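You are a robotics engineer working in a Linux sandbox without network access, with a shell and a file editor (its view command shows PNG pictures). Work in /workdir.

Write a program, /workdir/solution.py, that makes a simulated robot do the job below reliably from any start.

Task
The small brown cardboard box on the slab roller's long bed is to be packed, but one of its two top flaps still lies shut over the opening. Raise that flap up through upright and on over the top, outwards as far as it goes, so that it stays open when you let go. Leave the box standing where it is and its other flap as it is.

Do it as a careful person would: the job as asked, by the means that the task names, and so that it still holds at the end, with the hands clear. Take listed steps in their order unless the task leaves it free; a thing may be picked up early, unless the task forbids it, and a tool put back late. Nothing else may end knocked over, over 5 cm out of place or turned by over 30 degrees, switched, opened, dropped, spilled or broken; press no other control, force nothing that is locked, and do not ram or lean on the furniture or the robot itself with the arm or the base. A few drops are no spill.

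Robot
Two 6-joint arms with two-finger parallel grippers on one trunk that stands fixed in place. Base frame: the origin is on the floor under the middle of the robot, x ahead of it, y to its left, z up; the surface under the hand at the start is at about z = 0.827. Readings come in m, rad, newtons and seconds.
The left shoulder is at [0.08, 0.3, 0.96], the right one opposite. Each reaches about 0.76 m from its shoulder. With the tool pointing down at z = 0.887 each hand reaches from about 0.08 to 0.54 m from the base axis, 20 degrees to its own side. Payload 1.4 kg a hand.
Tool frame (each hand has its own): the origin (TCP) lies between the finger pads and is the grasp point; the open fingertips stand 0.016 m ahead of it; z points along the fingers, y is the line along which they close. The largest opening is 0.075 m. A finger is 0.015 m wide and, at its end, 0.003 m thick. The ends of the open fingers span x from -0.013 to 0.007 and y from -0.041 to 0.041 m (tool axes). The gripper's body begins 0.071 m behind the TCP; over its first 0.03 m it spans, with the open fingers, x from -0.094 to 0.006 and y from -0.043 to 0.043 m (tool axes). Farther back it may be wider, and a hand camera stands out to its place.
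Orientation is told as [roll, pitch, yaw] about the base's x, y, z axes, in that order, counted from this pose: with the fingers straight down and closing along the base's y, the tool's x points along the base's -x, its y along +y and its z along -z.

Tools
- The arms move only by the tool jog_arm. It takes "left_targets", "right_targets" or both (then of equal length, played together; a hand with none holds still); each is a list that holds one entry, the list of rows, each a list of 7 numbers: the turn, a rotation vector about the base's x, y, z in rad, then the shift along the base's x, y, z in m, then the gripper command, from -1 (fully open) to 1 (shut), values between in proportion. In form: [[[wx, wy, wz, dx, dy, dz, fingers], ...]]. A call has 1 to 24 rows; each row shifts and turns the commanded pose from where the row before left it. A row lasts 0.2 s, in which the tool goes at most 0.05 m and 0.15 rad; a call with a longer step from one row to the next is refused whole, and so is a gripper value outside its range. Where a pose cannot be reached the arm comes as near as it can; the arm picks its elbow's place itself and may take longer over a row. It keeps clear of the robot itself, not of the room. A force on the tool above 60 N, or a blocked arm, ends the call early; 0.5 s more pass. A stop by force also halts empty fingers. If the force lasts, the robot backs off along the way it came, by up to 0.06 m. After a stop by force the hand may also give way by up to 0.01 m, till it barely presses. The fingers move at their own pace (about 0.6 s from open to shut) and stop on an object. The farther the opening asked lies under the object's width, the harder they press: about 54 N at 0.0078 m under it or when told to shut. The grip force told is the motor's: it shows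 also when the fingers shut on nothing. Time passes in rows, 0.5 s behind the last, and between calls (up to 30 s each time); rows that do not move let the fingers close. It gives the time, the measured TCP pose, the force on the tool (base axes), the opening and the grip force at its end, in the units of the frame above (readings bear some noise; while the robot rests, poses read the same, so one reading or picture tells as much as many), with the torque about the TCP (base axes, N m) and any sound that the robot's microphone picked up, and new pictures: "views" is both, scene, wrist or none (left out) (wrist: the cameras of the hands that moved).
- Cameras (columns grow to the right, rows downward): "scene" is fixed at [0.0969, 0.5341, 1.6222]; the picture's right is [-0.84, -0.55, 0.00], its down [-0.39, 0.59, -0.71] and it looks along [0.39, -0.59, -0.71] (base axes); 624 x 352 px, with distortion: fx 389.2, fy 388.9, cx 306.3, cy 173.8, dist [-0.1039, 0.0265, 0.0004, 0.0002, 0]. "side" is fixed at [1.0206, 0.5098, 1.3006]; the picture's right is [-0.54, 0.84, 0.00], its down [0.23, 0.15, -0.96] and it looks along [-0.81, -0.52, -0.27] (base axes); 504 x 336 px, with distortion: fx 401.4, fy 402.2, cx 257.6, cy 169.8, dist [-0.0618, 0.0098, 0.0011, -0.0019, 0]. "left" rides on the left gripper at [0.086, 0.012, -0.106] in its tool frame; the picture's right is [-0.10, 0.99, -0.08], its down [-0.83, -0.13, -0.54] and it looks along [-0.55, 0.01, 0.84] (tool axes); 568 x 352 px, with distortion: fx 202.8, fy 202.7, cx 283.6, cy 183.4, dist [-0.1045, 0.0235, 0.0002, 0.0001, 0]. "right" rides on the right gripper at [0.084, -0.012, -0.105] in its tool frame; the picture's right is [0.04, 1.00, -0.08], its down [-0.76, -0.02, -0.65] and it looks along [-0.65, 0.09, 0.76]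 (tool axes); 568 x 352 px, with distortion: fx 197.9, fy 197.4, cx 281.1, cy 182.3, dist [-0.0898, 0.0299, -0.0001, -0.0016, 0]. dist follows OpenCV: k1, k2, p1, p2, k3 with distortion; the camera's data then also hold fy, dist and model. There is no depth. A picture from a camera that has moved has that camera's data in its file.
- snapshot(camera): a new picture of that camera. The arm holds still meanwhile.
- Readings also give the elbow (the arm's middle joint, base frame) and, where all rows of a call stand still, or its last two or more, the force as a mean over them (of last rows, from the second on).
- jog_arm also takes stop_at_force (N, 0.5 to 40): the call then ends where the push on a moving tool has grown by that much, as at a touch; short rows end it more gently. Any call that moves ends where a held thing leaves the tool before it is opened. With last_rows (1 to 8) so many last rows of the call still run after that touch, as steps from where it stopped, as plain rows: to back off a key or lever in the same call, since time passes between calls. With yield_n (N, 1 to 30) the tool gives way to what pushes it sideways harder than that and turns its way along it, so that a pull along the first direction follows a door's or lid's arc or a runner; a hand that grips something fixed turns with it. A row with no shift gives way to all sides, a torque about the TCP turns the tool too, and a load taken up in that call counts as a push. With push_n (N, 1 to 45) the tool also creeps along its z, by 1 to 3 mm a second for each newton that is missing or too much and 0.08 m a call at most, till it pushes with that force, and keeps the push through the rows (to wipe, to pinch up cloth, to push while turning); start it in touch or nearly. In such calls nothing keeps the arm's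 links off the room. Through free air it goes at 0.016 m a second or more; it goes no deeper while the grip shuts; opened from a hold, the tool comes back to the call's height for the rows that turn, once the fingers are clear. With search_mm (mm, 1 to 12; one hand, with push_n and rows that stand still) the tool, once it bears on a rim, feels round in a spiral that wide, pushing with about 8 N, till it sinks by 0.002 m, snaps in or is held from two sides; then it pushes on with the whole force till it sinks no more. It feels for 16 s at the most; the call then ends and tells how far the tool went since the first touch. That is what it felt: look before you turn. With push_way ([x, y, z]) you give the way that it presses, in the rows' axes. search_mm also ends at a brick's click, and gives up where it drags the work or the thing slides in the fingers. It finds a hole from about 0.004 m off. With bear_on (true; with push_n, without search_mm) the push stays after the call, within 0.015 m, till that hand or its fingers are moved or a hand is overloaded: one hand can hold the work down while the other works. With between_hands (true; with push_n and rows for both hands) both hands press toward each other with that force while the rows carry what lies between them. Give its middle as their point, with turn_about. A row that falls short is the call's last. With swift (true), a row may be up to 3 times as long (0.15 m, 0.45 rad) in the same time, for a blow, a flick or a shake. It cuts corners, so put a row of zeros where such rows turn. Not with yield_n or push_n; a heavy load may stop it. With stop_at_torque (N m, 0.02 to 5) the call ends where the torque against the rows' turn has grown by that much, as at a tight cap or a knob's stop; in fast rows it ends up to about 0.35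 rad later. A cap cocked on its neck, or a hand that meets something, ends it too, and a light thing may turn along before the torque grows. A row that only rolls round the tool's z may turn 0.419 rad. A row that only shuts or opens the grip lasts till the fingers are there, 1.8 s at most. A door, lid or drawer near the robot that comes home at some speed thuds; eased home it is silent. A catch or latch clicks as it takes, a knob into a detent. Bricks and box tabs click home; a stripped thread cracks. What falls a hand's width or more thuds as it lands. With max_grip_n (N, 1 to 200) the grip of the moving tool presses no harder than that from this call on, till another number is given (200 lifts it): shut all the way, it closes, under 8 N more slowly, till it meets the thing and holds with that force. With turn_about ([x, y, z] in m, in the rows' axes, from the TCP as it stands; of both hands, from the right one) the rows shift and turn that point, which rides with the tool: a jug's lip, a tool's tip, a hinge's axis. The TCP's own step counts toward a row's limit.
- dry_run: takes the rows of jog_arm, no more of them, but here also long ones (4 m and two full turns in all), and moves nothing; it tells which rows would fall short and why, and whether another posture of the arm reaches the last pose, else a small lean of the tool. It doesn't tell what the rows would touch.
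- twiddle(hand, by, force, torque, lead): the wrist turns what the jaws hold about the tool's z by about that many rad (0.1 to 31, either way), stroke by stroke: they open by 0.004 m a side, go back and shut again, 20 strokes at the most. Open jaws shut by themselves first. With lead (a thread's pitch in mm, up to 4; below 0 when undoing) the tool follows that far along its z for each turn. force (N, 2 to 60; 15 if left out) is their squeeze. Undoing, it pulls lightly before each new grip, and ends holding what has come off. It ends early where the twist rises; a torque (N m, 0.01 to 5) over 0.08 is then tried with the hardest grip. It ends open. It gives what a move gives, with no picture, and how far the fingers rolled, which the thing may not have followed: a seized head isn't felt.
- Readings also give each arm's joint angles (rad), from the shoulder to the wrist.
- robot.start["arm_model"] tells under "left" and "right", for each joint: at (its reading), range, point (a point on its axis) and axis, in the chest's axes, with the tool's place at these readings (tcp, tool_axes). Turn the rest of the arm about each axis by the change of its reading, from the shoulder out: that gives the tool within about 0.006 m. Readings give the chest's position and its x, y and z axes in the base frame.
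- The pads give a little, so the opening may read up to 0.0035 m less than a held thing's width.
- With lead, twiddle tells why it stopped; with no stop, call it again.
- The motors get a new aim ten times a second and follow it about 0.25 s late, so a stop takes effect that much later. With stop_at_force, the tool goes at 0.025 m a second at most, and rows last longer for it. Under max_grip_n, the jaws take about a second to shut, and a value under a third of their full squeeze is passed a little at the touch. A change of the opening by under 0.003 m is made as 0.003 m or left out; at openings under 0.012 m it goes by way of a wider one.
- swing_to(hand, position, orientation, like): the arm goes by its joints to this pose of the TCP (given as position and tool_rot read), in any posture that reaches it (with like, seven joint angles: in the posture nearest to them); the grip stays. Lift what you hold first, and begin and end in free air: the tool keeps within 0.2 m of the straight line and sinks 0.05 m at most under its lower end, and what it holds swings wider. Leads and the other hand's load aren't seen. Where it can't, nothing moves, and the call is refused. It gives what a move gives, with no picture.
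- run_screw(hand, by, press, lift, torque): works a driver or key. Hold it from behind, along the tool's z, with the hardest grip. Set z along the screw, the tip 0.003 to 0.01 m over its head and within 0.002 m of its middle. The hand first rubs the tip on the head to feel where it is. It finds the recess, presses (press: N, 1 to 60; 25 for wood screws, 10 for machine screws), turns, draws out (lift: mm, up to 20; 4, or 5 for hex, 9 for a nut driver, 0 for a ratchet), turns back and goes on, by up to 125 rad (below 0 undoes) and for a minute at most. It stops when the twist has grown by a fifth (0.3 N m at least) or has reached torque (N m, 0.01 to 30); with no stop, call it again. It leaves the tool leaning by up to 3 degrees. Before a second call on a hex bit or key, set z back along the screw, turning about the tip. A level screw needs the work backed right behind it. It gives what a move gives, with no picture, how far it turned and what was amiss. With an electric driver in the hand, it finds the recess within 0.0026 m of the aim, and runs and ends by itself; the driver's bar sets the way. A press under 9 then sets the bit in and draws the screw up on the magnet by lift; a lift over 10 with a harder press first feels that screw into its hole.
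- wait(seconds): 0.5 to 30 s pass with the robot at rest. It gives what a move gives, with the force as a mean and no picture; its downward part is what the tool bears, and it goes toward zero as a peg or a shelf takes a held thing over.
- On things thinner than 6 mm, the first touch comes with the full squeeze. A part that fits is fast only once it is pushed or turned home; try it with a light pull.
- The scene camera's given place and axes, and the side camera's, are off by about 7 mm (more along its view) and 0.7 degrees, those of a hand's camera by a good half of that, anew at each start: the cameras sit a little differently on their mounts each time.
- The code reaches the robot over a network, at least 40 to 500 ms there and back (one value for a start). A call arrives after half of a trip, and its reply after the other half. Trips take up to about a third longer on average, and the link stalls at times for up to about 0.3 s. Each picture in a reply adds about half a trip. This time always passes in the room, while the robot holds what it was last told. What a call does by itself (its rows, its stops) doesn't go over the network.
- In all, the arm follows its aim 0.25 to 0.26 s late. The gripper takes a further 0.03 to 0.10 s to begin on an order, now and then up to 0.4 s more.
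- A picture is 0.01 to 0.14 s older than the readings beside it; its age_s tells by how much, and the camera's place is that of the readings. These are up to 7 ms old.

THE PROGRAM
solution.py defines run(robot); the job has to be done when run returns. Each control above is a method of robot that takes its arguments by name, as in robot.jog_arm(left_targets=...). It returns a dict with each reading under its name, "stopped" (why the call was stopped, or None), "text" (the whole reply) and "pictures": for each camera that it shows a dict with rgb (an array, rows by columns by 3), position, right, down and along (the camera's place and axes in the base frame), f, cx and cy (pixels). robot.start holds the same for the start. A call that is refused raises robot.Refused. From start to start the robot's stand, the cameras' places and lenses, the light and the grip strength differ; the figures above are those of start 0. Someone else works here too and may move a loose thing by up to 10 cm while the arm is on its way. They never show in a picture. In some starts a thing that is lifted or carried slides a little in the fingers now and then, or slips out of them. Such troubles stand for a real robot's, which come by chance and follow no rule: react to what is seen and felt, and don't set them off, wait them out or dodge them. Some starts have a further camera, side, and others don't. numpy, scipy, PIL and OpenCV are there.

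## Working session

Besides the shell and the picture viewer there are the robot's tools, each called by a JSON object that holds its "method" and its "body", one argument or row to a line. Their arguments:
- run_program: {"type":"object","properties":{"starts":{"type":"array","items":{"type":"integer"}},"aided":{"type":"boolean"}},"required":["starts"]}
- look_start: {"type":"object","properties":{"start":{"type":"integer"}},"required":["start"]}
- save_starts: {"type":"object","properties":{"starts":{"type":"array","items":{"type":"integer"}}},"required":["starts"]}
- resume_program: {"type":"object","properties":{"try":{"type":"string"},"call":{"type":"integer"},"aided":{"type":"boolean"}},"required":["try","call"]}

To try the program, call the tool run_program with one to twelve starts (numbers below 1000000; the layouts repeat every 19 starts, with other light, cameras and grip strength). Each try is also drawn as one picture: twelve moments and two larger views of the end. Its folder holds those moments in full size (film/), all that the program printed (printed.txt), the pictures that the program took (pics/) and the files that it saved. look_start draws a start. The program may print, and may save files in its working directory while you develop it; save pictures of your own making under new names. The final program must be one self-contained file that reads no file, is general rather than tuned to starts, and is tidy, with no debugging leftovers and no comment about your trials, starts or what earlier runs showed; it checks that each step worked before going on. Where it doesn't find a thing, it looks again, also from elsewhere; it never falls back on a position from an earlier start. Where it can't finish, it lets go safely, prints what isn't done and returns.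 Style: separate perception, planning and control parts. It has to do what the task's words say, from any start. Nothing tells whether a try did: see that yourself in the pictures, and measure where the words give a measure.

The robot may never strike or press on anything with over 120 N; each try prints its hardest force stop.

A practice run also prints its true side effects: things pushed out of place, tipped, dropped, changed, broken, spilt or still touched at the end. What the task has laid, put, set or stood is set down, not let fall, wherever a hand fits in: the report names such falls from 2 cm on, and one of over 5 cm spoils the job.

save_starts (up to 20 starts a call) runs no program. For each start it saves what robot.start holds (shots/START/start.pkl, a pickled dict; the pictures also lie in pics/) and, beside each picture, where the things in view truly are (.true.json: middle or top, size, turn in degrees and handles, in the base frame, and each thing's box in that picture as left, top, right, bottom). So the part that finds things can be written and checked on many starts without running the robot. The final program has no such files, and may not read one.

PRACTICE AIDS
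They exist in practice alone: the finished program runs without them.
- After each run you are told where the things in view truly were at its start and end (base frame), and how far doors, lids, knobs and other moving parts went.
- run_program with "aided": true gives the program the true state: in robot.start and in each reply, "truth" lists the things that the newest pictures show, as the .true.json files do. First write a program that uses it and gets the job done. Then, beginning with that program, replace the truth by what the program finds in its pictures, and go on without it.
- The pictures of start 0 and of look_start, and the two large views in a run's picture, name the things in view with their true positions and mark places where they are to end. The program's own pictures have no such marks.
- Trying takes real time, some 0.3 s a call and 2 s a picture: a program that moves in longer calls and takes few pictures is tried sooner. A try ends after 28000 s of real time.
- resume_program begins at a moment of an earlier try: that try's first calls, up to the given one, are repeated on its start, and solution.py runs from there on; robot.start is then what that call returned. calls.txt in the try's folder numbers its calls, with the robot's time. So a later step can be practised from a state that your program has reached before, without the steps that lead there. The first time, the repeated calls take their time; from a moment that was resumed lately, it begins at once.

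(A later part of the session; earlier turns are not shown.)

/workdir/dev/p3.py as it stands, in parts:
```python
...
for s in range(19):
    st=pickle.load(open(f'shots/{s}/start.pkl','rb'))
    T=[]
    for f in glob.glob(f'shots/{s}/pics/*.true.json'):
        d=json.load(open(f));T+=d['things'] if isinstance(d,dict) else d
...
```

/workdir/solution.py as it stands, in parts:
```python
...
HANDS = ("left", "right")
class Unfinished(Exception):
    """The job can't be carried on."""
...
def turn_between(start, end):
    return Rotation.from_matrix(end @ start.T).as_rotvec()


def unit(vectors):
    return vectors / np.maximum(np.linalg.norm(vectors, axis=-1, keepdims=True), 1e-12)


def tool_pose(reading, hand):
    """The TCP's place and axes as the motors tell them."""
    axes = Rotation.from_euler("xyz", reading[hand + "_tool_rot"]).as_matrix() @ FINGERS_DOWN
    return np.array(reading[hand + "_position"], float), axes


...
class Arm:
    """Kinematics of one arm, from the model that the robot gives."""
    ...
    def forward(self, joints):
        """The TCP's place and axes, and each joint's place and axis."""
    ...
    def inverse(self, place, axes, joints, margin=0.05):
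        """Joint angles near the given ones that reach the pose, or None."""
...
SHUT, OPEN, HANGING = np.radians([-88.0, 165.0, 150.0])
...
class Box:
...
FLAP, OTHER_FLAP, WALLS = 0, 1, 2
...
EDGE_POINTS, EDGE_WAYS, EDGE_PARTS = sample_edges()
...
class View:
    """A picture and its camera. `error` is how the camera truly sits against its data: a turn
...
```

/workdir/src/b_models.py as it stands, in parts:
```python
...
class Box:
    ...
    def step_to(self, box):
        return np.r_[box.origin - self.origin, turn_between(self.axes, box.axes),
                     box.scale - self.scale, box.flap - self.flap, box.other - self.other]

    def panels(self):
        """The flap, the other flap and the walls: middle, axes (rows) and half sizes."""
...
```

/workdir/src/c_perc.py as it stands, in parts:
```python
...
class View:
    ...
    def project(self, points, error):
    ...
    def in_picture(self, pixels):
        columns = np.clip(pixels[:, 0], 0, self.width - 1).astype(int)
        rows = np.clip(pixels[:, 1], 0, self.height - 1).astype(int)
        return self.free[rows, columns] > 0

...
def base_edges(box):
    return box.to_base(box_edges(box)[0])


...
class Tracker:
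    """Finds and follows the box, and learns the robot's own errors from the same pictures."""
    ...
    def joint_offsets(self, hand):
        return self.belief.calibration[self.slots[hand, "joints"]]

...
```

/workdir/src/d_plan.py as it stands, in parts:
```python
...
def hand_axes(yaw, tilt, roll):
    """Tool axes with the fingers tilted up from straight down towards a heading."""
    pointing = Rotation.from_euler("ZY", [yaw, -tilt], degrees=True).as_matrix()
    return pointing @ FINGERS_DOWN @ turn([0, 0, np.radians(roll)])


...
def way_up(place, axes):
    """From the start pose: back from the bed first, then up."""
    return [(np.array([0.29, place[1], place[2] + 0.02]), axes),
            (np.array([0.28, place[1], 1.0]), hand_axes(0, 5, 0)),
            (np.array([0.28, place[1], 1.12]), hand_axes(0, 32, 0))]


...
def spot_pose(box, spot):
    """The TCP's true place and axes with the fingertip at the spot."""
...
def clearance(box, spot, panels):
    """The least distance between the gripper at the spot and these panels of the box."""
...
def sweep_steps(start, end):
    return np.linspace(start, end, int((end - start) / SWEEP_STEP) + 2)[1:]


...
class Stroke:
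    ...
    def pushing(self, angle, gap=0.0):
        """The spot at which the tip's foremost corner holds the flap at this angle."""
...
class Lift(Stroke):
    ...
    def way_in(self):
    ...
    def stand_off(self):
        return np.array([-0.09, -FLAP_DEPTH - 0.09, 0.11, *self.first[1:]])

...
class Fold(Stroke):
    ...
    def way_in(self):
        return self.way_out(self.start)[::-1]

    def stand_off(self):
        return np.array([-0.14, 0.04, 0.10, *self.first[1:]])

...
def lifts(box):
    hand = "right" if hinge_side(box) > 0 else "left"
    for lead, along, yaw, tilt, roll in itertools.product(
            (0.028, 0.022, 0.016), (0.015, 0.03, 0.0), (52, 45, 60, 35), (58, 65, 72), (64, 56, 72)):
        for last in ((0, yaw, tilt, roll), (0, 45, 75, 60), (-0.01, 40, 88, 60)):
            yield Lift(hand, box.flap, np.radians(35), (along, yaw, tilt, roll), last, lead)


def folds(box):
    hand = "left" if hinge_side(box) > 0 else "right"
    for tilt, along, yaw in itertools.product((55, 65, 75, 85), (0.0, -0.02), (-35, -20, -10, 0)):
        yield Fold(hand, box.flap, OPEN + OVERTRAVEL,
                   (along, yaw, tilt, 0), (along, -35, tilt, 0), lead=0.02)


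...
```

```bash
cd /workdir && cat > src/e_ctrl.py <<'E'

# ---------------------------------------------------------------------------------------------
# Control
# ---------------------------------------------------------------------------------------------

FINGERS_OPEN, FINGERS_NARROW = -1.0, 0.8
MOST_ROWS = 24
ROW_SHIFT, ROW_TURN = 0.03, 0.12
GENTLE_ROW_SHIFT, GENTLE_FORCE = 0.005, 22.0
ATTEMPTS = 8
HAND_OVER = np.radians(0.0)             # from here on the other hand gets behind the flap
FULLY_OPEN = OPEN - np.radians(3.5)
FLAP_LOST = np.radians(25.0)            # the flap lags the fingertip by this much
BOX_MOVED = 0.02


class Blocked(Exception):
    """A move ended short of its goal."""


class Driver:
    """Moves the arms from posture to posture and takes the pictures."""

    def __init__(self, robot):
        self.robot, self.reading = robot, robot.start
        self.arms = {hand: Arm(robot.start, hand) for hand in HANDS}
        self.cameras = list(robot.start["pictures"])
        self.fingers = FINGERS_OPEN

    def views(self):
        pictures = {name: self.robot.snapshot(camera=name)["pictures"][name]
                    for name in self.cameras}
        return [View(name, picture, self.reading) for name, picture in pictures.items()]

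    def posture(self, hand):
        return self.arms[hand].joints(self.reading)

    def set_fingers(self, command):
        self.fingers = command
        self.send({hand: np.zeros((2, 6)) for hand in HANDS})

    def rows(self, hand, goal, count):
        """Turns and shifts that lead the arm's joints evenly to the goal."""
        poses = [self.arms[hand].forward(joints)
                 for joints in np.linspace(self.posture(hand), goal, count + 1)]
        return np.array([np.r_[turn_between(a[1], b[1]), b[0] - a[0]]
                         for a, b in zip(poses, poses[1:])])

    def send(self, rows, **options):
        targets = {hand + "_targets": [[[*row, self.fingers] for row in hand_rows.tolist()]]
                   for hand, hand_rows in rows.items()}
        self.reading = self.robot.jog_arm(**targets, **options)
        if self.reading["stopped"]:
            raise Blocked(self.reading["stopped"])

    def move(self, goals, gentle=False, tolerance=0.012):
        """Bring the arms to these postures, and make up for what the soft joints fall short."""
        options = {"stop_at_force": GENTLE_FORCE} if gentle else {}
        longest = np.array([ROW_TURN, GENTLE_ROW_SHIFT if gentle else ROW_SHIFT])
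        for _ in range(3):
            tenths = np.array([self.rows(hand, goal, 10) for hand, goal in goals.items()])
            count = int(10 * (np.linalg.norm(tenths.reshape(-1, 2, 3), axis=2) / longest).max()) + 1
            rows = {hand: self.rows(hand, goal, count) for hand, goal in goals.items()}
            for first in range(0, count, MOST_ROWS):
                self.send({hand: rows[hand][first:first + MOST_ROWS] for hand in rows}, **options)
            miss = max(np.linalg.norm(self.rows(hand, goal, 1)[0, 3:])
                       for hand, goal in goals.items())
            if miss < tolerance:
                break
        if miss > 0.025:
            raise Blocked("an arm did not get to its goal")


class Job:
    def __init__(self, robot):
        self.driver = Driver(robot)
        self.arms = self.driver.arms
        self.tracker = Tracker(self.arms, self.driver.cameras)
        self.lookouts = [{hand: self.posture_for(hand, pose) for hand, pose in poses.items()}
                         for poses in LOOKOUTS]

    @property
    def box(self):
        return self.tracker.box

    def posture_for(self, hand, pose):
        posture = self.arms[hand].inverse(*pose, self.driver.posture(hand))
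        if posture is None:
            raise Blocked("a pose is out of the %s arm's reach" % hand)
        return posture

    def look(self, flap=None, touched=False):
        """Update the box and the arms' offsets from new pictures; tells whether it was seen."""
        seen = self.tracker.look(self.driver.views(), flap, touched)
        for hand, arm in self.arms.items():
            arm.offsets = self.tracker.joint_offsets(hand)
        return seen

    def raise_hands(self):
        self.driver.set_fingers(FINGERS_NARROW)
        for poses in zip(*(way_up(*tool_pose(self.driver.reading, hand)) for hand in HANDS)):
            self.driver.move({hand: self.posture_for(hand, pose)
                              for hand, pose in zip(HANDS, poses)})
        self.driver.set_fingers(FINGERS_OPEN)

    def survey(self, touched=False):
        for postures in self.lookouts:
            self.driver.move(postures)
            if self.look(touched=touched):
                return
        raise Unfinished("the box can't be seen")

    def tip_to(self, hand, box, spot, **how):
        self.driver.move({hand: self.posture_for(hand, spot_pose(box, spot))}, **how)

    def check_box(self, planned, flap=None):
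        """Look, and give the stroke up unless the box and the flap are where they should be."""
        if not self.look(flap, touched=flap is not None):
            raise Blocked("lost sight of the box")
        if np.linalg.norm(self.box.origin - planned.origin) > BOX_MOVED:
            raise Blocked("the box has moved")
        if flap is not None and self.box.flap < flap - FLAP_LOST:
            raise Blocked("the flap did not follow the finger")

    def swing(self, stroke):
        hand, box, way_out = stroke.hand, self.box, []
        try:
            self.tip_to(hand, box, stroke.stand_off())
            self.check_box(box)
            way_out = [stroke.stand_off()]
            for number, spot in enumerate(stroke.way_in()):
                box = self.box
                self.tip_to(hand, box, spot, gentle=number > 0, tolerance=0.003)
                way_out.insert(0, spot)
                self.check_box(box)
            for number, angle in enumerate(sweep_steps(stroke.start, stroke.end), 1):
                self.tip_to(hand, box, stroke.pushing(angle), gentle=True, tolerance=0.003)
                way_out = [*stroke.way_out(angle), stroke.stand_off()]
                if number % 3 == 0:
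                    self.check_box(box, flap=angle)
        except Blocked as trouble:
            print("Backing off:", trouble)
        for spot in way_out:
            self.tip_to(hand, box, spot)

    def open_flap(self):
        self.raise_hands()
        self.survey()
        for _ in range(ATTEMPTS):
            strokes = lifts(self.box) if self.box.flap < HAND_OVER else folds(self.box)
            self.swing(choose(strokes, self.box, self.arms))
            self.survey(touched=True)
            if self.box.flap >= FULLY_OPEN:
                return
        raise Unfinished("the flap stays short of its stop")


def run(robot):
    try:
        Job(robot).open_flap()
        print("The flap is folded out to its stop and stays there.")
    except (Unfinished, Blocked, robot.Refused) as trouble:
        print("The flap is not fully open:", trouble)
E
cat > dev/wrap.py <<'E'


# ---- dev wrapper
import pickle, time
np.set_printoptions(precision=3, suppress=True, linewidth=200)
LOG = []
EVERY = False
def true_box(T):
    T={t['name']:t for t in T or []}
    try: b,l,r=T['small cardboard box'],T['cardboard box left flap'],T['cardboard box right flap']
    except KeyError: return None
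    lp,rp=np.array(l['pivot']),np.array(r['pivot']);s=sum(b['size'])/(0.182+0.1475+0.1966)
    v=unit(rp-lp);u=unit(np.array(l['axis'],float));w=unit((lp+rp)/2-b['centre'])
    A=Rotation.align_vectors([u,v,w],np.eye(3),[1,1,0.3])[0].as_matrix()
    o=((lp+rp)-2*A[:,2]*0.002*s+np.array(b['centre'])+A[:,2]*0.0983*s)/3
    return Box(o,A,s,np.radians(r['now']),np.radians(l['now']))
class Spy:
    def __init__(s, r): s.r = r; s.true = s.first = true_box(r.start.get('truth')); LOG.append(('start', r.start))
    def __getattr__(s, k): return getattr(s.r, k)
    def note(s, r):
        if r['pictures']: s.true = true_box(r.get('truth')) or s.true
        s.first = s.first or s.true
        return r
    def snapshot(s, **k): return s.note(s.r.snapshot(**k))
    def jog_arm(s, **k):
        r = s.r.jog_arm(**k); LOG.append(('jog', k, r))
        for key in r:
            if 'reach' in key: print('   SHORT', key[:5], r[key])
        return r
_look, _choose, _run = Tracker.look, choose, run
def look(self, views, *a, **k):
    t = time.process_time(); ok = _look(self, views, *a, **k); b = self.belief; T = SPY.true
    LOG.append(('look', [(v.name, v.picture) for v in views], views[0].reading, a, k, T and vars(T), vars(self.box)))
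    txt = 't%3.0f %s sup%.2f %s est%4.0f' % (views[0].reading['clock'], 'ok' if ok else 'NO', b.support, ''.join(w[1] if w[0] == 's' else w[0] for w in b.witnesses), np.degrees(b.box.flap))
    if a and a[0] is not None: txt += ' cmd%4.0f' % np.degrees(a[0])
    if T:
        d, m = T.step_to(self.box), SPY.first.step_to(T)
        txt += ' true%4.0f err%s mv%s %s' % (np.degrees(T.flap), (d[:3] * 1e3).round().astype(int), (m[:3] * 1e3).round().astype(int), np.degrees(m[3:6]).round().astype(int))
    if time.process_time() - t > 6: txt += ' cpu%.0f' % (time.process_time() - t)
    print(txt, file=NOTES, flush=True)
    return ok
def choose(*a):
    k = _choose(*a); print(type(k).__name__, k.first, k.last, k.lead, file=NOTES, flush=True); return k
Tracker.look = look
def run(robot):
    global SPY, NOTES
    SPY = Spy(robot); NOTES = open('notes.txt', 'w')
    try: _run(SPY)
    finally: pickle.dump(LOG, open('log.pkl', 'wb'))
E
cat > dev/mk.sh <<'E'
cd /workdir; cat src/*.py "$@" > solution.py; python -c "import ast;ast.parse(open('solution.py').read())"
E
sh dev/mk.sh dev/wrap.py
```

```text
(no output)
```

{"method": "run_program", "body": {
  "starts": [0,2,6,11],
  "aided": true
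}}

```text
start 0: the program ran to its end; ended at 166 s after 115 calls; force stops 0; side effects: none; picture: runs/007_start0/film.png
truly, at the start (base frame, m): cardboard box right flap middle [0.542, 0.029, 1.037], turned to -88.0 degrees (shut -88.0, open 165.0); cardboard box left flap middle [0.532, -0.143, 0.998], turned to 150.6 degrees (shut -88.0, open 165.0); small cardboard box middle [0.534, -0.029, 0.936], turned 87.0 degrees; hardboard shim middle [0.763, -0.372, 0.829], turned 90.0 degrees; slab roller crank middle [0.752, -0.439, 0.889], turned to -0.0 degrees (shut 0.0, open 1260.0); slab roller mat middle [0.762, 0.204, 0.832], its own corners [[1.074, -0.311, 0.833], [1.068, 0.717, 0.837], [0.458, 0.719, 0.833], [0.463, -0.308, 0.834]], 100% lying open; slab roller carriage middle [0.744, -0.459, 0.796], slid to -0.0 (shut 0.0, open 1.1)
truly, at the end (base frame, m): cardboard box right flap middle [0.542, 0.074, 1.002], turned to 165.0 degrees (shut -88.0, open 165.0); cardboard box left flap middle [0.533, -0.142, 0.998], turned to 150.8 degrees (shut -88.0, open 165.0); small cardboard box middle [0.535, -0.028, 0.936], turned 88.0 degrees
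truly, parts that move: cardboard box right flap turns from -88 (shut) to 165 (open) degrees: -88 at the start, -88 to 165 on the way, 165 at the end; cardboard box left flap turns from -88 (shut) to 165 (open) degrees: 150.6 at the start, 150.6 to 150.8 on the way, 150.8 at the end; slab roller crank turns from 0 (shut) to 1260 (open) degrees: -0 at the start, -0 to -0 on the way, -0 at the end; slab roller carriage slides from 0 (shut) to 1100 (open) mm: -0 at the start, -0 to -0 on the way, -0 at the end
The flap is folded out to its stop and stays there.

start 2: the program ran to its end; ended at 246 s after 161 calls; force stops 0; side effects: none; picture: runs/007_start2/film.png
truly, at the start (base frame, m): cardboard box right flap middle [0.597, -0.023, 1.025], turned to -88.0 degrees (shut -88.0, open 165.0); cardboard box left flap middle [0.574, -0.187, 0.987], turned to 150.5 degrees (shut -88.0, open 165.0); small cardboard box middle [0.585, -0.078, 0.928], turned 83.0 degrees; hardboard shim middle [0.785, -0.437, 0.825], turned 85.0 degrees; slab roller crank middle [0.767, -0.503, 0.885], turned to -0.0 degrees (shut 0.0, open 1260.0); slab roller carriage middle [0.758, -0.523, 0.791], slid to -0.0 (shut 0.0, open 1.1)
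truly, at the end (base frame, m): cardboard box right flap middle [0.6, 0.021, 0.992], turned to 164.1 degrees (shut -88.0, open 165.0); cardboard box left flap middle [0.584, -0.187, 0.987], turned to 150.7 degrees (shut -88.0, open 165.0); small cardboard box middle [0.589, -0.077, 0.928], turned 86.0 degrees
truly, parts that move: cardboard box right flap turns from -88 (shut) to 165 (open) degrees: -88 at the start, -88 to 164.1 on the way, 164.1 at the end; cardboard box left flap turns from -88 (shut) to 165 (open) degrees: 150.5 at the start, 150.5 to 150.7 on the way, 150.7 at the end; slab roller crank turns from 0 (shut) to 1260 (open) degrees: -0 at the start, -0 to -0 on the way, -0 at the end; slab roller carriage slides from 0 (shut) to 1100 (open) mm: -0 at the start, -0 to -0 on the way, -0 at the end
Backing off: a pose is out of the right arm's reach
The flap is folded out to its stop and stays there.

start 6: the program ran to its end; ended at 226 s after 169 calls; force stops 0; side effects: none; picture: runs/007_start6/film.png
truly, at the start (base frame, m): cardboard box right flap middle [0.525, 0.035, 1.018], turned to -88.0 degrees (shut -88.0, open 165.0); cardboard box left flap middle [0.528, -0.128, 0.981], turned to 150.4 degrees (shut -88.0, open 165.0); small cardboard box middle [0.522, -0.02, 0.923], turned 92.0 degrees; slab roller mat middle [0.734, 0.229, 0.824], its own corners [[1.081, -0.262, 0.826], [1.005, 0.762, 0.829], [0.395, 0.723, 0.826], [0.471, -0.302, 0.826]], 100% lying open; hardboard shim middle [0.775, -0.345, 0.821], turned 94.0 degrees; slab roller crank middle [0.768, -0.412, 0.881], turned to -0.0 degrees (shut 0.0, open 1260.0); slab roller carriage middle [0.762, -0.433, 0.788], slid to -0.0 (shut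 0.0, open 1.1)
truly, at the end (base frame, m): cardboard box right flap middle [0.516, 0.088, 0.985], turned to 165.0 degrees (shut -88.0, open 165.0); cardboard box left flap middle [0.618, -0.088, 0.979], turned to 150.7 degrees (shut -88.0, open 165.0); small cardboard box middle [0.563, 0.005, 0.922], turned 120.0 degrees
truly, parts that move: cardboard box right flap turns from -88 (shut) to 165 (open) degrees: -88 at the start, -88 to 165 on the way, 165 at the end; cardboard box left flap turns from -88 (shut) to 165 (open) degrees: 150.4 at the start, 150.4 to 150.7 on the way, 150.7 at the end; slab roller crank turns from 0 (shut) to 1260 (open) degrees: -0 at the start, -0 to -0 on the way, -0 at the end; slab roller carriage slides from 0 (shut) to 1100 (open) mm: -0 at the start, -0 to -0 on the way, -0 at the end
Backing off: the box has moved
The flap is folded out to its stop and stays there.

start 11: the program ran to its end; ended at 203 s after 159 calls; force stops 0; side effects: none; picture: runs/007_start11/film.png
truly, at the start (base frame, m): cardboard box right flap middle [0.507, -0.088, 1.046], turned to -88.0 degrees (shut -88.0, open 165.0); cardboard box left flap middle [0.48, -0.271, 1.003], turned to 151.0 degrees (shut -88.0, open 165.0); small cardboard box middle [0.494, -0.149, 0.937], turned 82.0 degrees; hardboard shim middle [0.687, -0.513, 0.823], turned 85.0 degrees; slab roller crank middle [0.669, -0.578, 0.883], turned to -0.0 degrees (shut 0.0, open 1260.0); slab roller carriage middle [0.66, -0.598, 0.79], slid to -0.0 (shut 0.0, open 1.1); slab roller mat middle [0.743, 0.06, 0.826], its own corners [[1.003, -0.483, 0.827], [1.099, 0.54, 0.831], [0.492, 0.603, 0.827], [0.395, -0.42, 0.828]], 100% lying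 open
truly, at the end (base frame, m): cardboard box right flap middle [0.507, -0.032, 1.008], turned to 165.0 degrees (shut -88.0, open 165.0); cardboard box left flap middle [0.517, -0.264, 1.002], turned to 151.3 degrees (shut -88.0, open 165.0); small cardboard box middle [0.509, -0.141, 0.937], turned 93.0 degrees
truly, parts that move: cardboard box right flap turns from -88 (shut) to 165 (open) degrees: -88 at the start, -88 to 165 on the way, 165 at the end; cardboard box left flap turns from -88 (shut) to 165 (open) degrees: 151 at the start, 151 to 151.3 on the way, 151.3 at the end; slab roller crank turns from 0 (shut) to 1260 (open) degrees: -0 at the start, -0 to -0 on the way, -0 at the end; slab roller carriage slides from 0 (shut) to 1100 (open) mm: -0 at the start, -0 to -0 on the way, -0 at the end
Backing off: the box has moved
The flap is folded out to its stop and stays there.
```

```bash
cd /workdir; for s in 0 2 6 11; do echo == $s; cat runs/007_start$s/notes.txt; done
```

```text
== 0
t 10 ok sup0.53 crli est -88 true -88 err[ 0 -3  5] mv[0 0 0] [0 0 0] cpu24
Lift (0.015, 60, 58, 72) (0, 45, 75, 60) 0.028
t 37 ok sup0.54 crli est -88 true -88 err[-3 -1  5] mv[0 0 0] [0 0 0]
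t 44 ok sup0.53 crli est -88 true -88 err[-4 -1  6] mv[0 0 0] [0 0 0]
t 54 ok sup0.53 crli est -87 true -88 err[-4 -1  6] mv[0 0 0] [0 0 0]
t 62 ok sup0.50 crli est -88 true -88 err[-5 -1  6] mv[0 0 0] [0 0 0]
t 73 ok sup0.51 crli est -54 cmd -51 true -53 err[-4 -1  5] mv[-1  1  0] [ 0 -1  0]
t 82 ok sup0.53 crli est -18 cmd -14 true -18 err[-3 -2  4] mv[-3  2  1] [-1 -1  0]
t 91 ok sup0.49 crli est  18 cmd  23 true  18 err[-4 -2  3] mv[0 2 1] [-1  0  0]
t102 ok sup0.50 crli est  33 true  31 err[-3 -4  4] mv[0 0 0] [0 0 0]
Fold (0.0, -35, 55, 0) (0.0, -35, 55, 0) 0.02
t108 ok sup0.49 crli est  33 true  31 err[-4 -4  3] mv[0 0 0] [0 0 0]
t114 ok sup0.51 crli est  30 true  31 err[-7 -3  3] mv[0 0 0] [0 0 0]
t122 ok sup0.53 crli est  30 true  31 err[-8 -3  4] mv[0 0 0] [0 0 0]
t133 ok sup0.52 crli est  76 cmd  70 true  76 err[-9 -4  4] mv[0 2 1] [ 0 -1  0]
t141 ok sup0.52 crli est 112 cmd 107 true 114 err[-8 -3  4] mv[0 1 0] [0 0 0]
t152 ok sup0.53 crli est 145 cmd 144 true 144 err[-8 -3  4] mv[1 1 0] [0 0 0]
t165 ok sup0.52 crli est 163 true 165 err[-8 -3  4] mv[0 1 0] [ 0 -1  0]
== 2
t 10 ok sup0.53 crli est -88 true -88 err[ 4 -6  5] mv[0 0 0] [0 0 0] cpu25
Lift (0.015, 60, 58, 72) (0, 45, 75, 60) 0.028
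t 40 ok sup0.52 crli est -88 true -88 err[ 9 -5 11] mv[0 0 0] [0 0 0]
t 49 ok sup0.47 crli est -88 true -88 err[11 -5 11] mv[0 0 0] [0 0 0]
t 58 ok sup0.51 crli est -87 true -88 err[11 -3 12] mv[0 0 0] [0 0 0]
t 67 ok sup0.49 crli est -88 true -88 err[10 -3 12] mv[0 0 0] [0 0 0]
t 79 ok sup0.52 crli est -88 true -88 err[12 -3 13] mv[0 0 0] [0 0 0]
Lift (0.03, 45, 65, 56) (0, 45, 75, 60) 0.028
t 88 ok sup0.52 crli est -88 true -88 err[13 -3 15] mv[0 0 0] [0 0 0]
t 97 ok sup0.51 crli est -88 true -88 err[15 -3 15] mv[0 0 0] [0 0 0]
t105 ok sup0.56 crli est -88 true -88 err[16 -3 15] mv[0 0 0] [0 0 0]
t112 ok sup0.52 crli est -88 true -88 err[16 -2 14] mv[0 0 0] [0 0 0]
t125 ok sup0.51 crli est -48 cmd -51 true -48 err[15 -2 13] mv[-1  1  0] [0 0 0]
t137 ok sup0.51 crli est -19 cmd -14 true -21 err[15 -3 13] mv[2 3 1] [-1 -1  3]
t147 ok sup0.49 crli est   9 cmd  23 true   8 err[14 -3 13] mv[4 4 1] [-1  0  3]
t159 ok sup0.51 crli est  17 true  16 err[16 -1 14] mv[4 1 0] [0 0 3]
Fold (0.0, -10, 65, 0) (0.0, -35, 65, 0) 0.02
t167 ok sup0.52 crli est  17 true  16 err[16 -1 14] mv[4 1 0] [0 0 3]
t176 ok sup0.52 crli est  17 true  16 err[16  1 14] mv[4 1 0] [0 0 3]
t184 ok sup0.51 crli est  16 true  16 err[16  1 14] mv[4 1 0] [0 0 3]
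t198 ok sup0.55 crli est  39 cmd  55 true  39 err[15  0 14] mv[5 5 1] [-1  0  3]
t210 ok sup0.51 crli est  87 cmd  93 true  85 err[14 -2 13] mv[4 1 0] [0 0 3]
t220 ok sup0.50 crli est 122 cmd 131 true 120 err[13 -3 13] mv[4 0 0] [0 0 3]
t233 ok sup0.51 crli est 164 cmd 169 true 164 err[12 -3 13] mv[ 3 -2  1] [ 1 -1  3]
t245 ok sup0.51 crli est 162 true 164 err[13 -2 14] mv[4 1 0] [0 0 3]
== 6
t  9 ok sup0.54 rli est -88 true -88 err[1 0 2] mv[0 0 0] [0 0 0] cpu23
Lift (0.015, 60, 58, 72) (0, 45, 75, 60) 0.028
t 35 ok sup0.55 rli est -88 true -88 err[2 0 4] mv[0 0 0] [0 0 0]
t 43 ok sup0.52 rli est -87 true -88 err[3 1 4] mv[0 0 0] [0 0 0]
t 52 ok sup0.54 rli est -87 true -88 err[2 1 4] mv[0 0 0] [0 0 0]
t 60 ok sup0.51 rli est -88 true -88 err[2 1 4] mv[0 0 0] [0 0 0]
t 70 ok sup0.51 rli est -56 cmd -51 true -56 err[3 1 3] mv[0 2 1] [-1  0  0]
t 78 ok sup0.49 rli est -18 cmd -14 true -17 err[4 1 2] mv[-1  3  0] [ 0 -1  1]
t 86 ok sup0.49 rli est   8 cmd  23 true   8 err[ 3 -1  1] mv[ 1 11  3] [-3  0  2]
t 97 ok sup0.50 crli est  12 true  13 err[6 2 3] mv[2 2 0] [0 0 2]
Fold (0.0, -10, 55, 0) (0.0, -35, 55, 0) 0.02
t103 ok sup0.52 crli est  13 true  13 err[6 2 3] mv[2 2 0] [0 0 2]
t110 ok sup0.52 crli est  13 true  13 err[6 2 3] mv[2 2 0] [0 0 2]
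t117 ok sup0.53 rli est  13 true  13 err[5 2 3] mv[2 2 0] [0 0 2]
t129 ok sup0.52 crli est  24 cmd  48 true  20 err[4 0 2] mv[ 2 17  6] [-5 -1  3]
t136 ok sup0.54 crli est  25 cmd  85 true  23 err[4 0 3] mv[ 0 43 13] [-12  -1   4]
t146 ok sup0.55 crli est  28 true  26 err[4 3 5] mv[29 20 -1] [ 1 -1 22] cpu22
Fold (0.0, -20, 55, 0) (0.0, -35, 55, 0) 0.02
t170 ok sup0.53 crli est  28 true  26 err[4 3 5] mv[29 20 -1] [ 1 -1 22]
t177 ok sup0.52 crli est  27 true  26 err[4 3 5] mv[29 20 -1] [ 1 -1 22]
t185 ok sup0.56 rli est  26 true  26 err[4 3 5] mv[29 20 -1] [ 1 -1 22]
t194 ok sup0.59 rli est  53 cmd  66 true  53 err[2 1 4] mv[36 36  1] [-2  0 29]
t202 ok sup0.53 rli est 110 cmd 105 true 109 err[3 3 5] mv[38 30 -1] [ 0  0 29]
t210 ok sup0.53 rli est 148 cmd 143 true 148 err[3 2 4] mv[37 30 -1] [ 0 -1 29]
t225 ok sup0.55 crli est 163 true 165 err[4 4 5] mv[39 25 -1] [ 1 -1 28]
== 11
t 10 ok sup0.54 crli est -88 true -88 err[ 4 -2 -1] mv[0 0 0] [0 0 0] cpu24
Lift (0.015, 60, 58, 72) (0, 60, 58, 72) 0.028
t 36 ok sup0.53 crli est -88 true -88 err[ 5 -2  0] mv[0 0 0] [0 0 0]
t 44 ok sup0.53 crli est -88 true -88 err[ 7 -2  1] mv[0 0 0] [0 0 0]
t 52 ok sup0.56 crli est -88 true -88 err[ 7 -2  2] mv[0 0 0] [0 0 0]
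t 58 ok sup0.54 crli est -88 true -88 err[ 7 -2  1] mv[0 0 0] [0 0 0]
t 67 ok sup0.51 crli est -56 cmd -51 true -55 err[ 7 -2  1] mv[0 1 0] [0 0 0]
t 74 ok sup0.50 crli est -17 cmd -14 true -18 err[ 7 -1  0] mv[1 3 0] [-1  0  0]
t 83 ok sup0.50 crli est  -1 cmd  23 true  -2 err[ 6 -2  0] mv[11 19  3] [-3  0  8]
t 92 ok sup0.50 crli est  -2 true  -1 err[ 7 -1  0] mv[11  9  0] [0 0 8]
Lift (0.015, 52, 58, 64) (0, 52, 58, 64) 0.028
t 98 ok sup0.53 crli est  -1 true  -1 err[ 8 -1  0] mv[11  9  0] [0 0 8]
t104 ok sup0.54 crli est  -1 true  -1 err[ 8 -1  0] mv[11  9  0] [0 0 8]
t111 ok sup0.54 crli est  -1 true  -1 err[ 8 -1  0] mv[11  9  0] [0 0 8]
t120 ok sup0.54 crli est  -2 true  -1 err[8 0 0] mv[11  9  0] [0 0 8]
t131 ok sup0.52 crli est  35 cmd  35 true  31 err[ 7 -2  0] mv[10 14  1] [-1  0  9]
t139 ok sup0.50 crli est  35 true  31 err[ 8 -2  0] mv[12  9  0] [0 0 9]
Fold (0.0, -35, 55, 0) (0.0, -35, 55, 0) 0.02
t146 ok sup0.50 crli est  34 true  31 err[ 7 -2 -1] mv[12  9  0] [0 0 9]
t152 ok sup0.51 crli est  31 true  31 err[ 7 -2 -1] mv[12  9  0] [0 0 9]
t160 ok sup0.52 crli est  31 true  31 err[ 7 -2 -1] mv[12  9  0] [0 0 9]
t170 ok sup0.53 crli est  69 cmd  71 true  68 err[ 7 -3 -1] mv[15 11  0] [ 0  0 11]
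t178 ok sup0.50 crli est 109 cmd 108 true 109 err[ 8 -3  0] mv[14 11 -1] [ 0  0 11]
t188 ok sup0.51 crli est 142 cmd 145 true 142 err[ 7 -4 -1] mv[14  9  0] [ 0  0 11]
t202 ok sup0.51 crli est 163 true 165 err[ 8 -3 -1] mv[15  8  0] [ 0  0 11]
```

View /workdir/runs/007_start6/film.png

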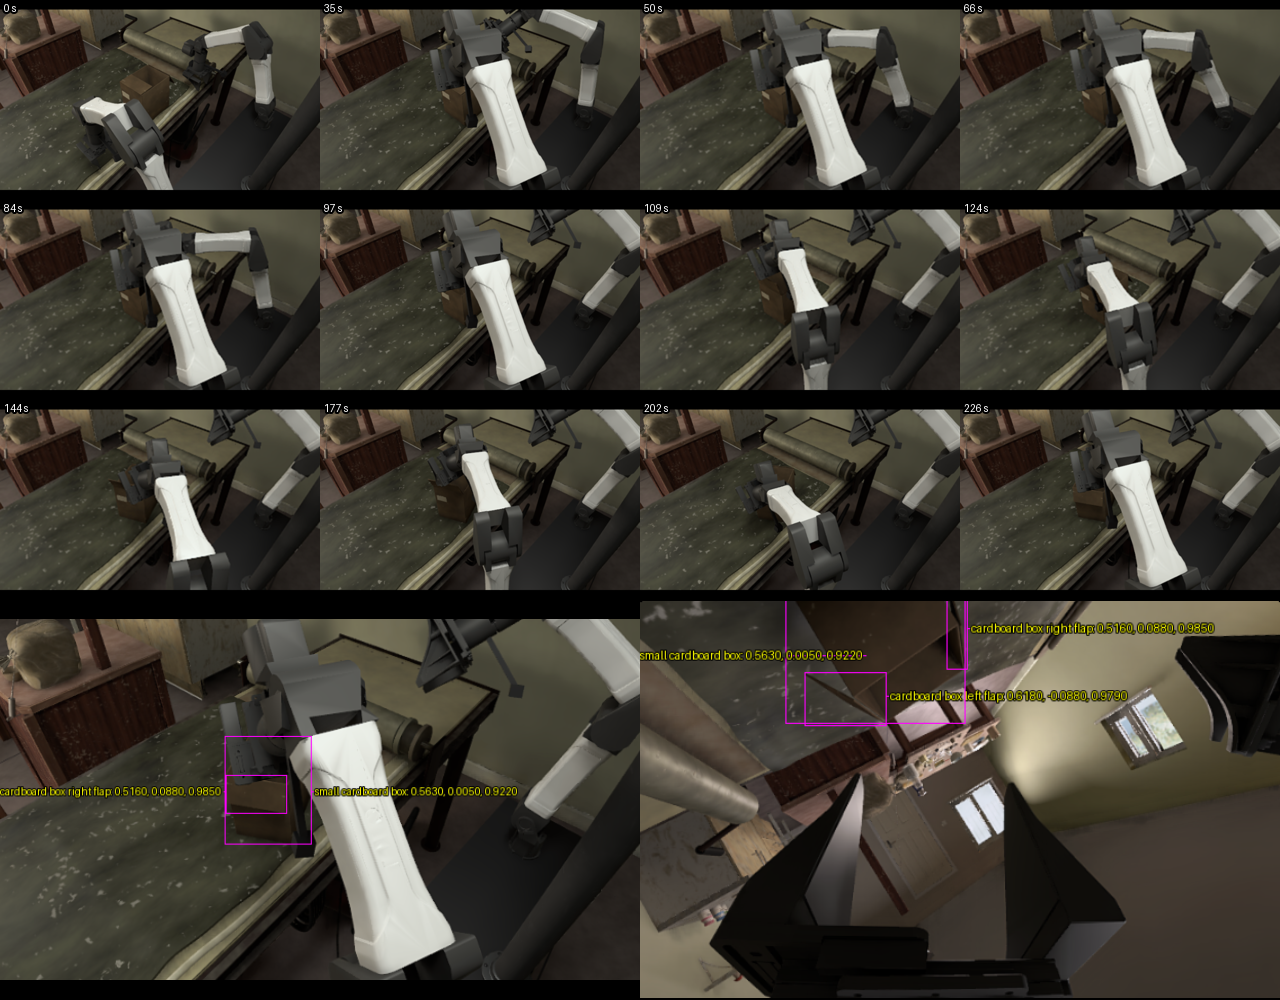

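```bash
cd /workdir && cat > dev/p4.py <<'E'
from common import *
from scipy.spatial import cKDTree
D=[]
for s in range(19):
    st=pickle.load(open(f'shots/{s}/start.pkl','rb'));T=[]
    for f in glob.glob(f'shots/{s}/pics/*.true.json'):
        d=json.load(open(f));T+=d['things'] if isinstance(d,dict) else d
    D.append((true_box(T),{h:Arm(st,h) for h in HANDS},st))
box,arms,st=D[6];k=choose(lifts(box),box,arms)
p,R=spot_pose(box,k.pushing(k.end));tree=cKDTree(p+GRIPPER_POINTS@R.T)
def seen(hand,box,pose):
    V=View(hand,st['pictures'][hand],st);P0=tool_pose(st,hand);pts=base_edges(box)
    m=V.in_picture(V.project((pts-pose[0])@pose[1]@P0[1].T+P0[0],np.zeros(6)));return 100*m.mean(),100*m[EDGE_PARTS==FLAP].mean()
print('left brace: wall/flap/hand clearance mm, reachable, seen%, flap seen%')
for tilt in (55,68,80):
  for yaw in (-25,-40,-55):
    o=[]
    for roll in (-90,-60,-30,0,60,90):
        sp=np.array([0.02,0.005,-0.04,yaw,tilt,roll])
        cw=clearance(box,sp+[0,0.015,0,0,0,0],box.panels()[2:]);cf=min(clearance(box,sp,replace(box,flap=a).panels()[:1]) for a in (0,0.3,0.6,0.8))
        p,R=spot_pose(box,sp);ch=tree.query(p+GRIPPER_POINTS@R.T)[0].min()
        n=sum(a['left'].postures([spot_pose(b,sp)],0.25) is not None for b,a,_ in D)
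        o.append('%3d:%2.0f/%2.0f/%2.0f r%2d s%2.0f,%3.0f'%(roll,cw*1e3,cf*1e3,ch*1e3,n,*seen('left',replace(box,flap=0),(p,R))))
    print(tilt,yaw,' | '.join(o))
print('right brace')
for tilt in (35,45,55):
  for yaw in (-10,0,10):
    o=[]
    for roll in (-20,0,20):
        sp=np.array([0.02,-0.2470,-0.022,yaw,tilt,roll]);R=hand_axes(yaw,tilt,roll);sp[:3]=np.array([0.02,-0.165,-0.022])-R@[0,0.078,0]/box.scale
        cw=clearance(box,sp,box.panels()[2:]);cf=clearance(box,sp-[0,0.015,0,0,0,0],box.panels()[1:2])
        n=sum(a['right'].postures([spot_pose(b,sp+[0,0,z,0,0,0]) for z in (0,0.06)],0.25) is not None for b,a,_ in D)
        o.append('%3d:%2.0f/%2.0f r%2d s%2.0f,%3.0f'%(roll,cw*1e3,cf*1e3,n,*seen('right',replace(box,flap=0.8),spot_pose(box,sp))))
    print(tilt,yaw,' | '.join(o))
E
export OMP_NUM_THREADS=1 OPENBLAS_NUM_THREADS=1; time python dev/p4.py
```

```text
left brace: wall/flap/hand clearance mm, reachable, seen%, flap seen%
55 -25 -90:13/ 0/18 r19 s44, 72 | -60:14/ 0/13 r19 s45, 43 | -30:17/ 0/ 2 r19 s47, 18 |   0:17/ 0/ 1 r19 s61, 30 |  60: 0/ 0/ 2 r19 s55, 25 |  90: 0/ 0/ 2 r19 s54, 46
55 -40 -90:14/ 2/ 7 r19 s59, 79 | -60:16/ 3/16 r19 s54, 46 | -30:19/ 0/ 3 r19 s61, 30 |   0:16/ 0/ 1 r18 s74, 35 |  60:11/ 0/ 2 r19 s61, 23 |  90: 9/ 0/ 1 r19 s56, 46
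55 -55 -90:15/ 9/24 r19 s65, 74 | -60:17/ 5/21 r18 s68, 45 | -30:19/ 0/ 7 r14 s77, 53 |   0:16/ 0/ 2 r14 s70, 39 |  60:14/ 0/ 2 r18 s71, 25 |  90:15/ 0/ 1 r 0 s67, 46
68 -25 -90:13/ 7/39 r19 s46, 81 | -60:14/ 6/27 r19 s46, 57 | -30:17/ 0/ 5 r19 s44, 20 |   0:18/ 0/ 1 r19 s62, 30 |  60: 0/ 0/ 1 r19 s53, 31 |  90: 0/ 0/ 1 r19 s55, 48
68 -40 -90:14/16/31 r19 s58, 79 | -60:15/17/31 r19 s54, 51 | -30:18/ 0/ 8 r19 s63, 41 |   0:18/ 0/ 5 r19 s74, 38 |  60: 9/ 0/ 8 r19 s60, 29 |  90:13/ 0/ 1 r19 s62, 50
68 -55 -90:15/23/40 r19 s65, 77 | -60:17/21/35 r19 s66, 49 | -30:20/ 0/16 r19 s75, 57 |   0:17/ 0/ 6 r19 s74, 44 |  60:15/ 0/ 3 r19 s70, 27 |  90:15/ 0/ 1 r 7 s76, 52
80 -25 -90:13/18/54 r19 s44, 81 | -60:14/18/40 r19 s46, 71 | -30:16/ 0/23 r19 s42, 22 |   0:19/ 0/17 r19 s59, 39 |  60: 0/ 0/ 2 r19 s48, 32 |  90: 0/ 0/ 1 r19 s56, 54
80 -40 -90:14/27/53 r19 s55, 81 | -60:15/28/43 r19 s52, 57 | -30:17/ 6/23 r19 s60, 46 |   0:19/ 0/23 r19 s69, 46 |  60:14/ 0/ 6 r19 s55, 31 |  90:14/ 0/ 2 r19 s64, 54
80 -55 -90:16/32/53 r19 s63, 78 | -60:17/31/48 r19 s64, 54 | -30:18/12/27 r19 s68, 55 |   0:19/ 0/24 r19 s75, 50 |  60:16/ 0/12 r19 s66, 32 |  90:16/ 0/ 1 r19 s78, 56
right brace
35 -10 -20:12/ 4 r 0 s57, 46 |   0:13/ 3 r 0 s54, 18 |  20: 9/ 0 r 3 s45,  0
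35 0 -20:11/ 1 r 0 s60, 62 |   0:14/ 3 r 2 s55, 35 |  20: 9/ 0 r 6 s52,  9
35 10 -20: 7/ 0 r 0 s62, 52 |   0:10/ 0 r 2 s58, 52 |  20:10/ 0 r 6 s54, 27
45 -10 -20:12/ 6 r 8 s56, 51 |   0:13/ 3 r11 s51, 22 |  20: 9/ 0 r17 s43,  0
45 0 -20:11/ 0 r 9 s59, 65 |   0:14/ 3 r11 s53, 42 |  20: 9/ 0 r18 s49, 12
45 10 -20: 6/ 0 r 9 s58, 52 |   0: 9/ 0 r12 s56, 56 |  20: 9/ 0 r18 s49, 33
55 -10 -20:12/ 7 r18 s54, 54 |   0:13/ 4 r19 s51, 28 |  20:10/ 0 r19 s43,  0
55 0 -20:11/ 1 r18 s58, 69 |   0:14/ 3 r19 s50, 44 |  20: 9/ 0 r19 s47, 18
55 10 -20: 4/ 0 r19 s61, 74 |   0: 7/ 0 r19 s53, 58 |  20: 8/ 0 r19 s46, 35
real	0m15.407s
user	0m14.293s
sys	0m0.969s
```

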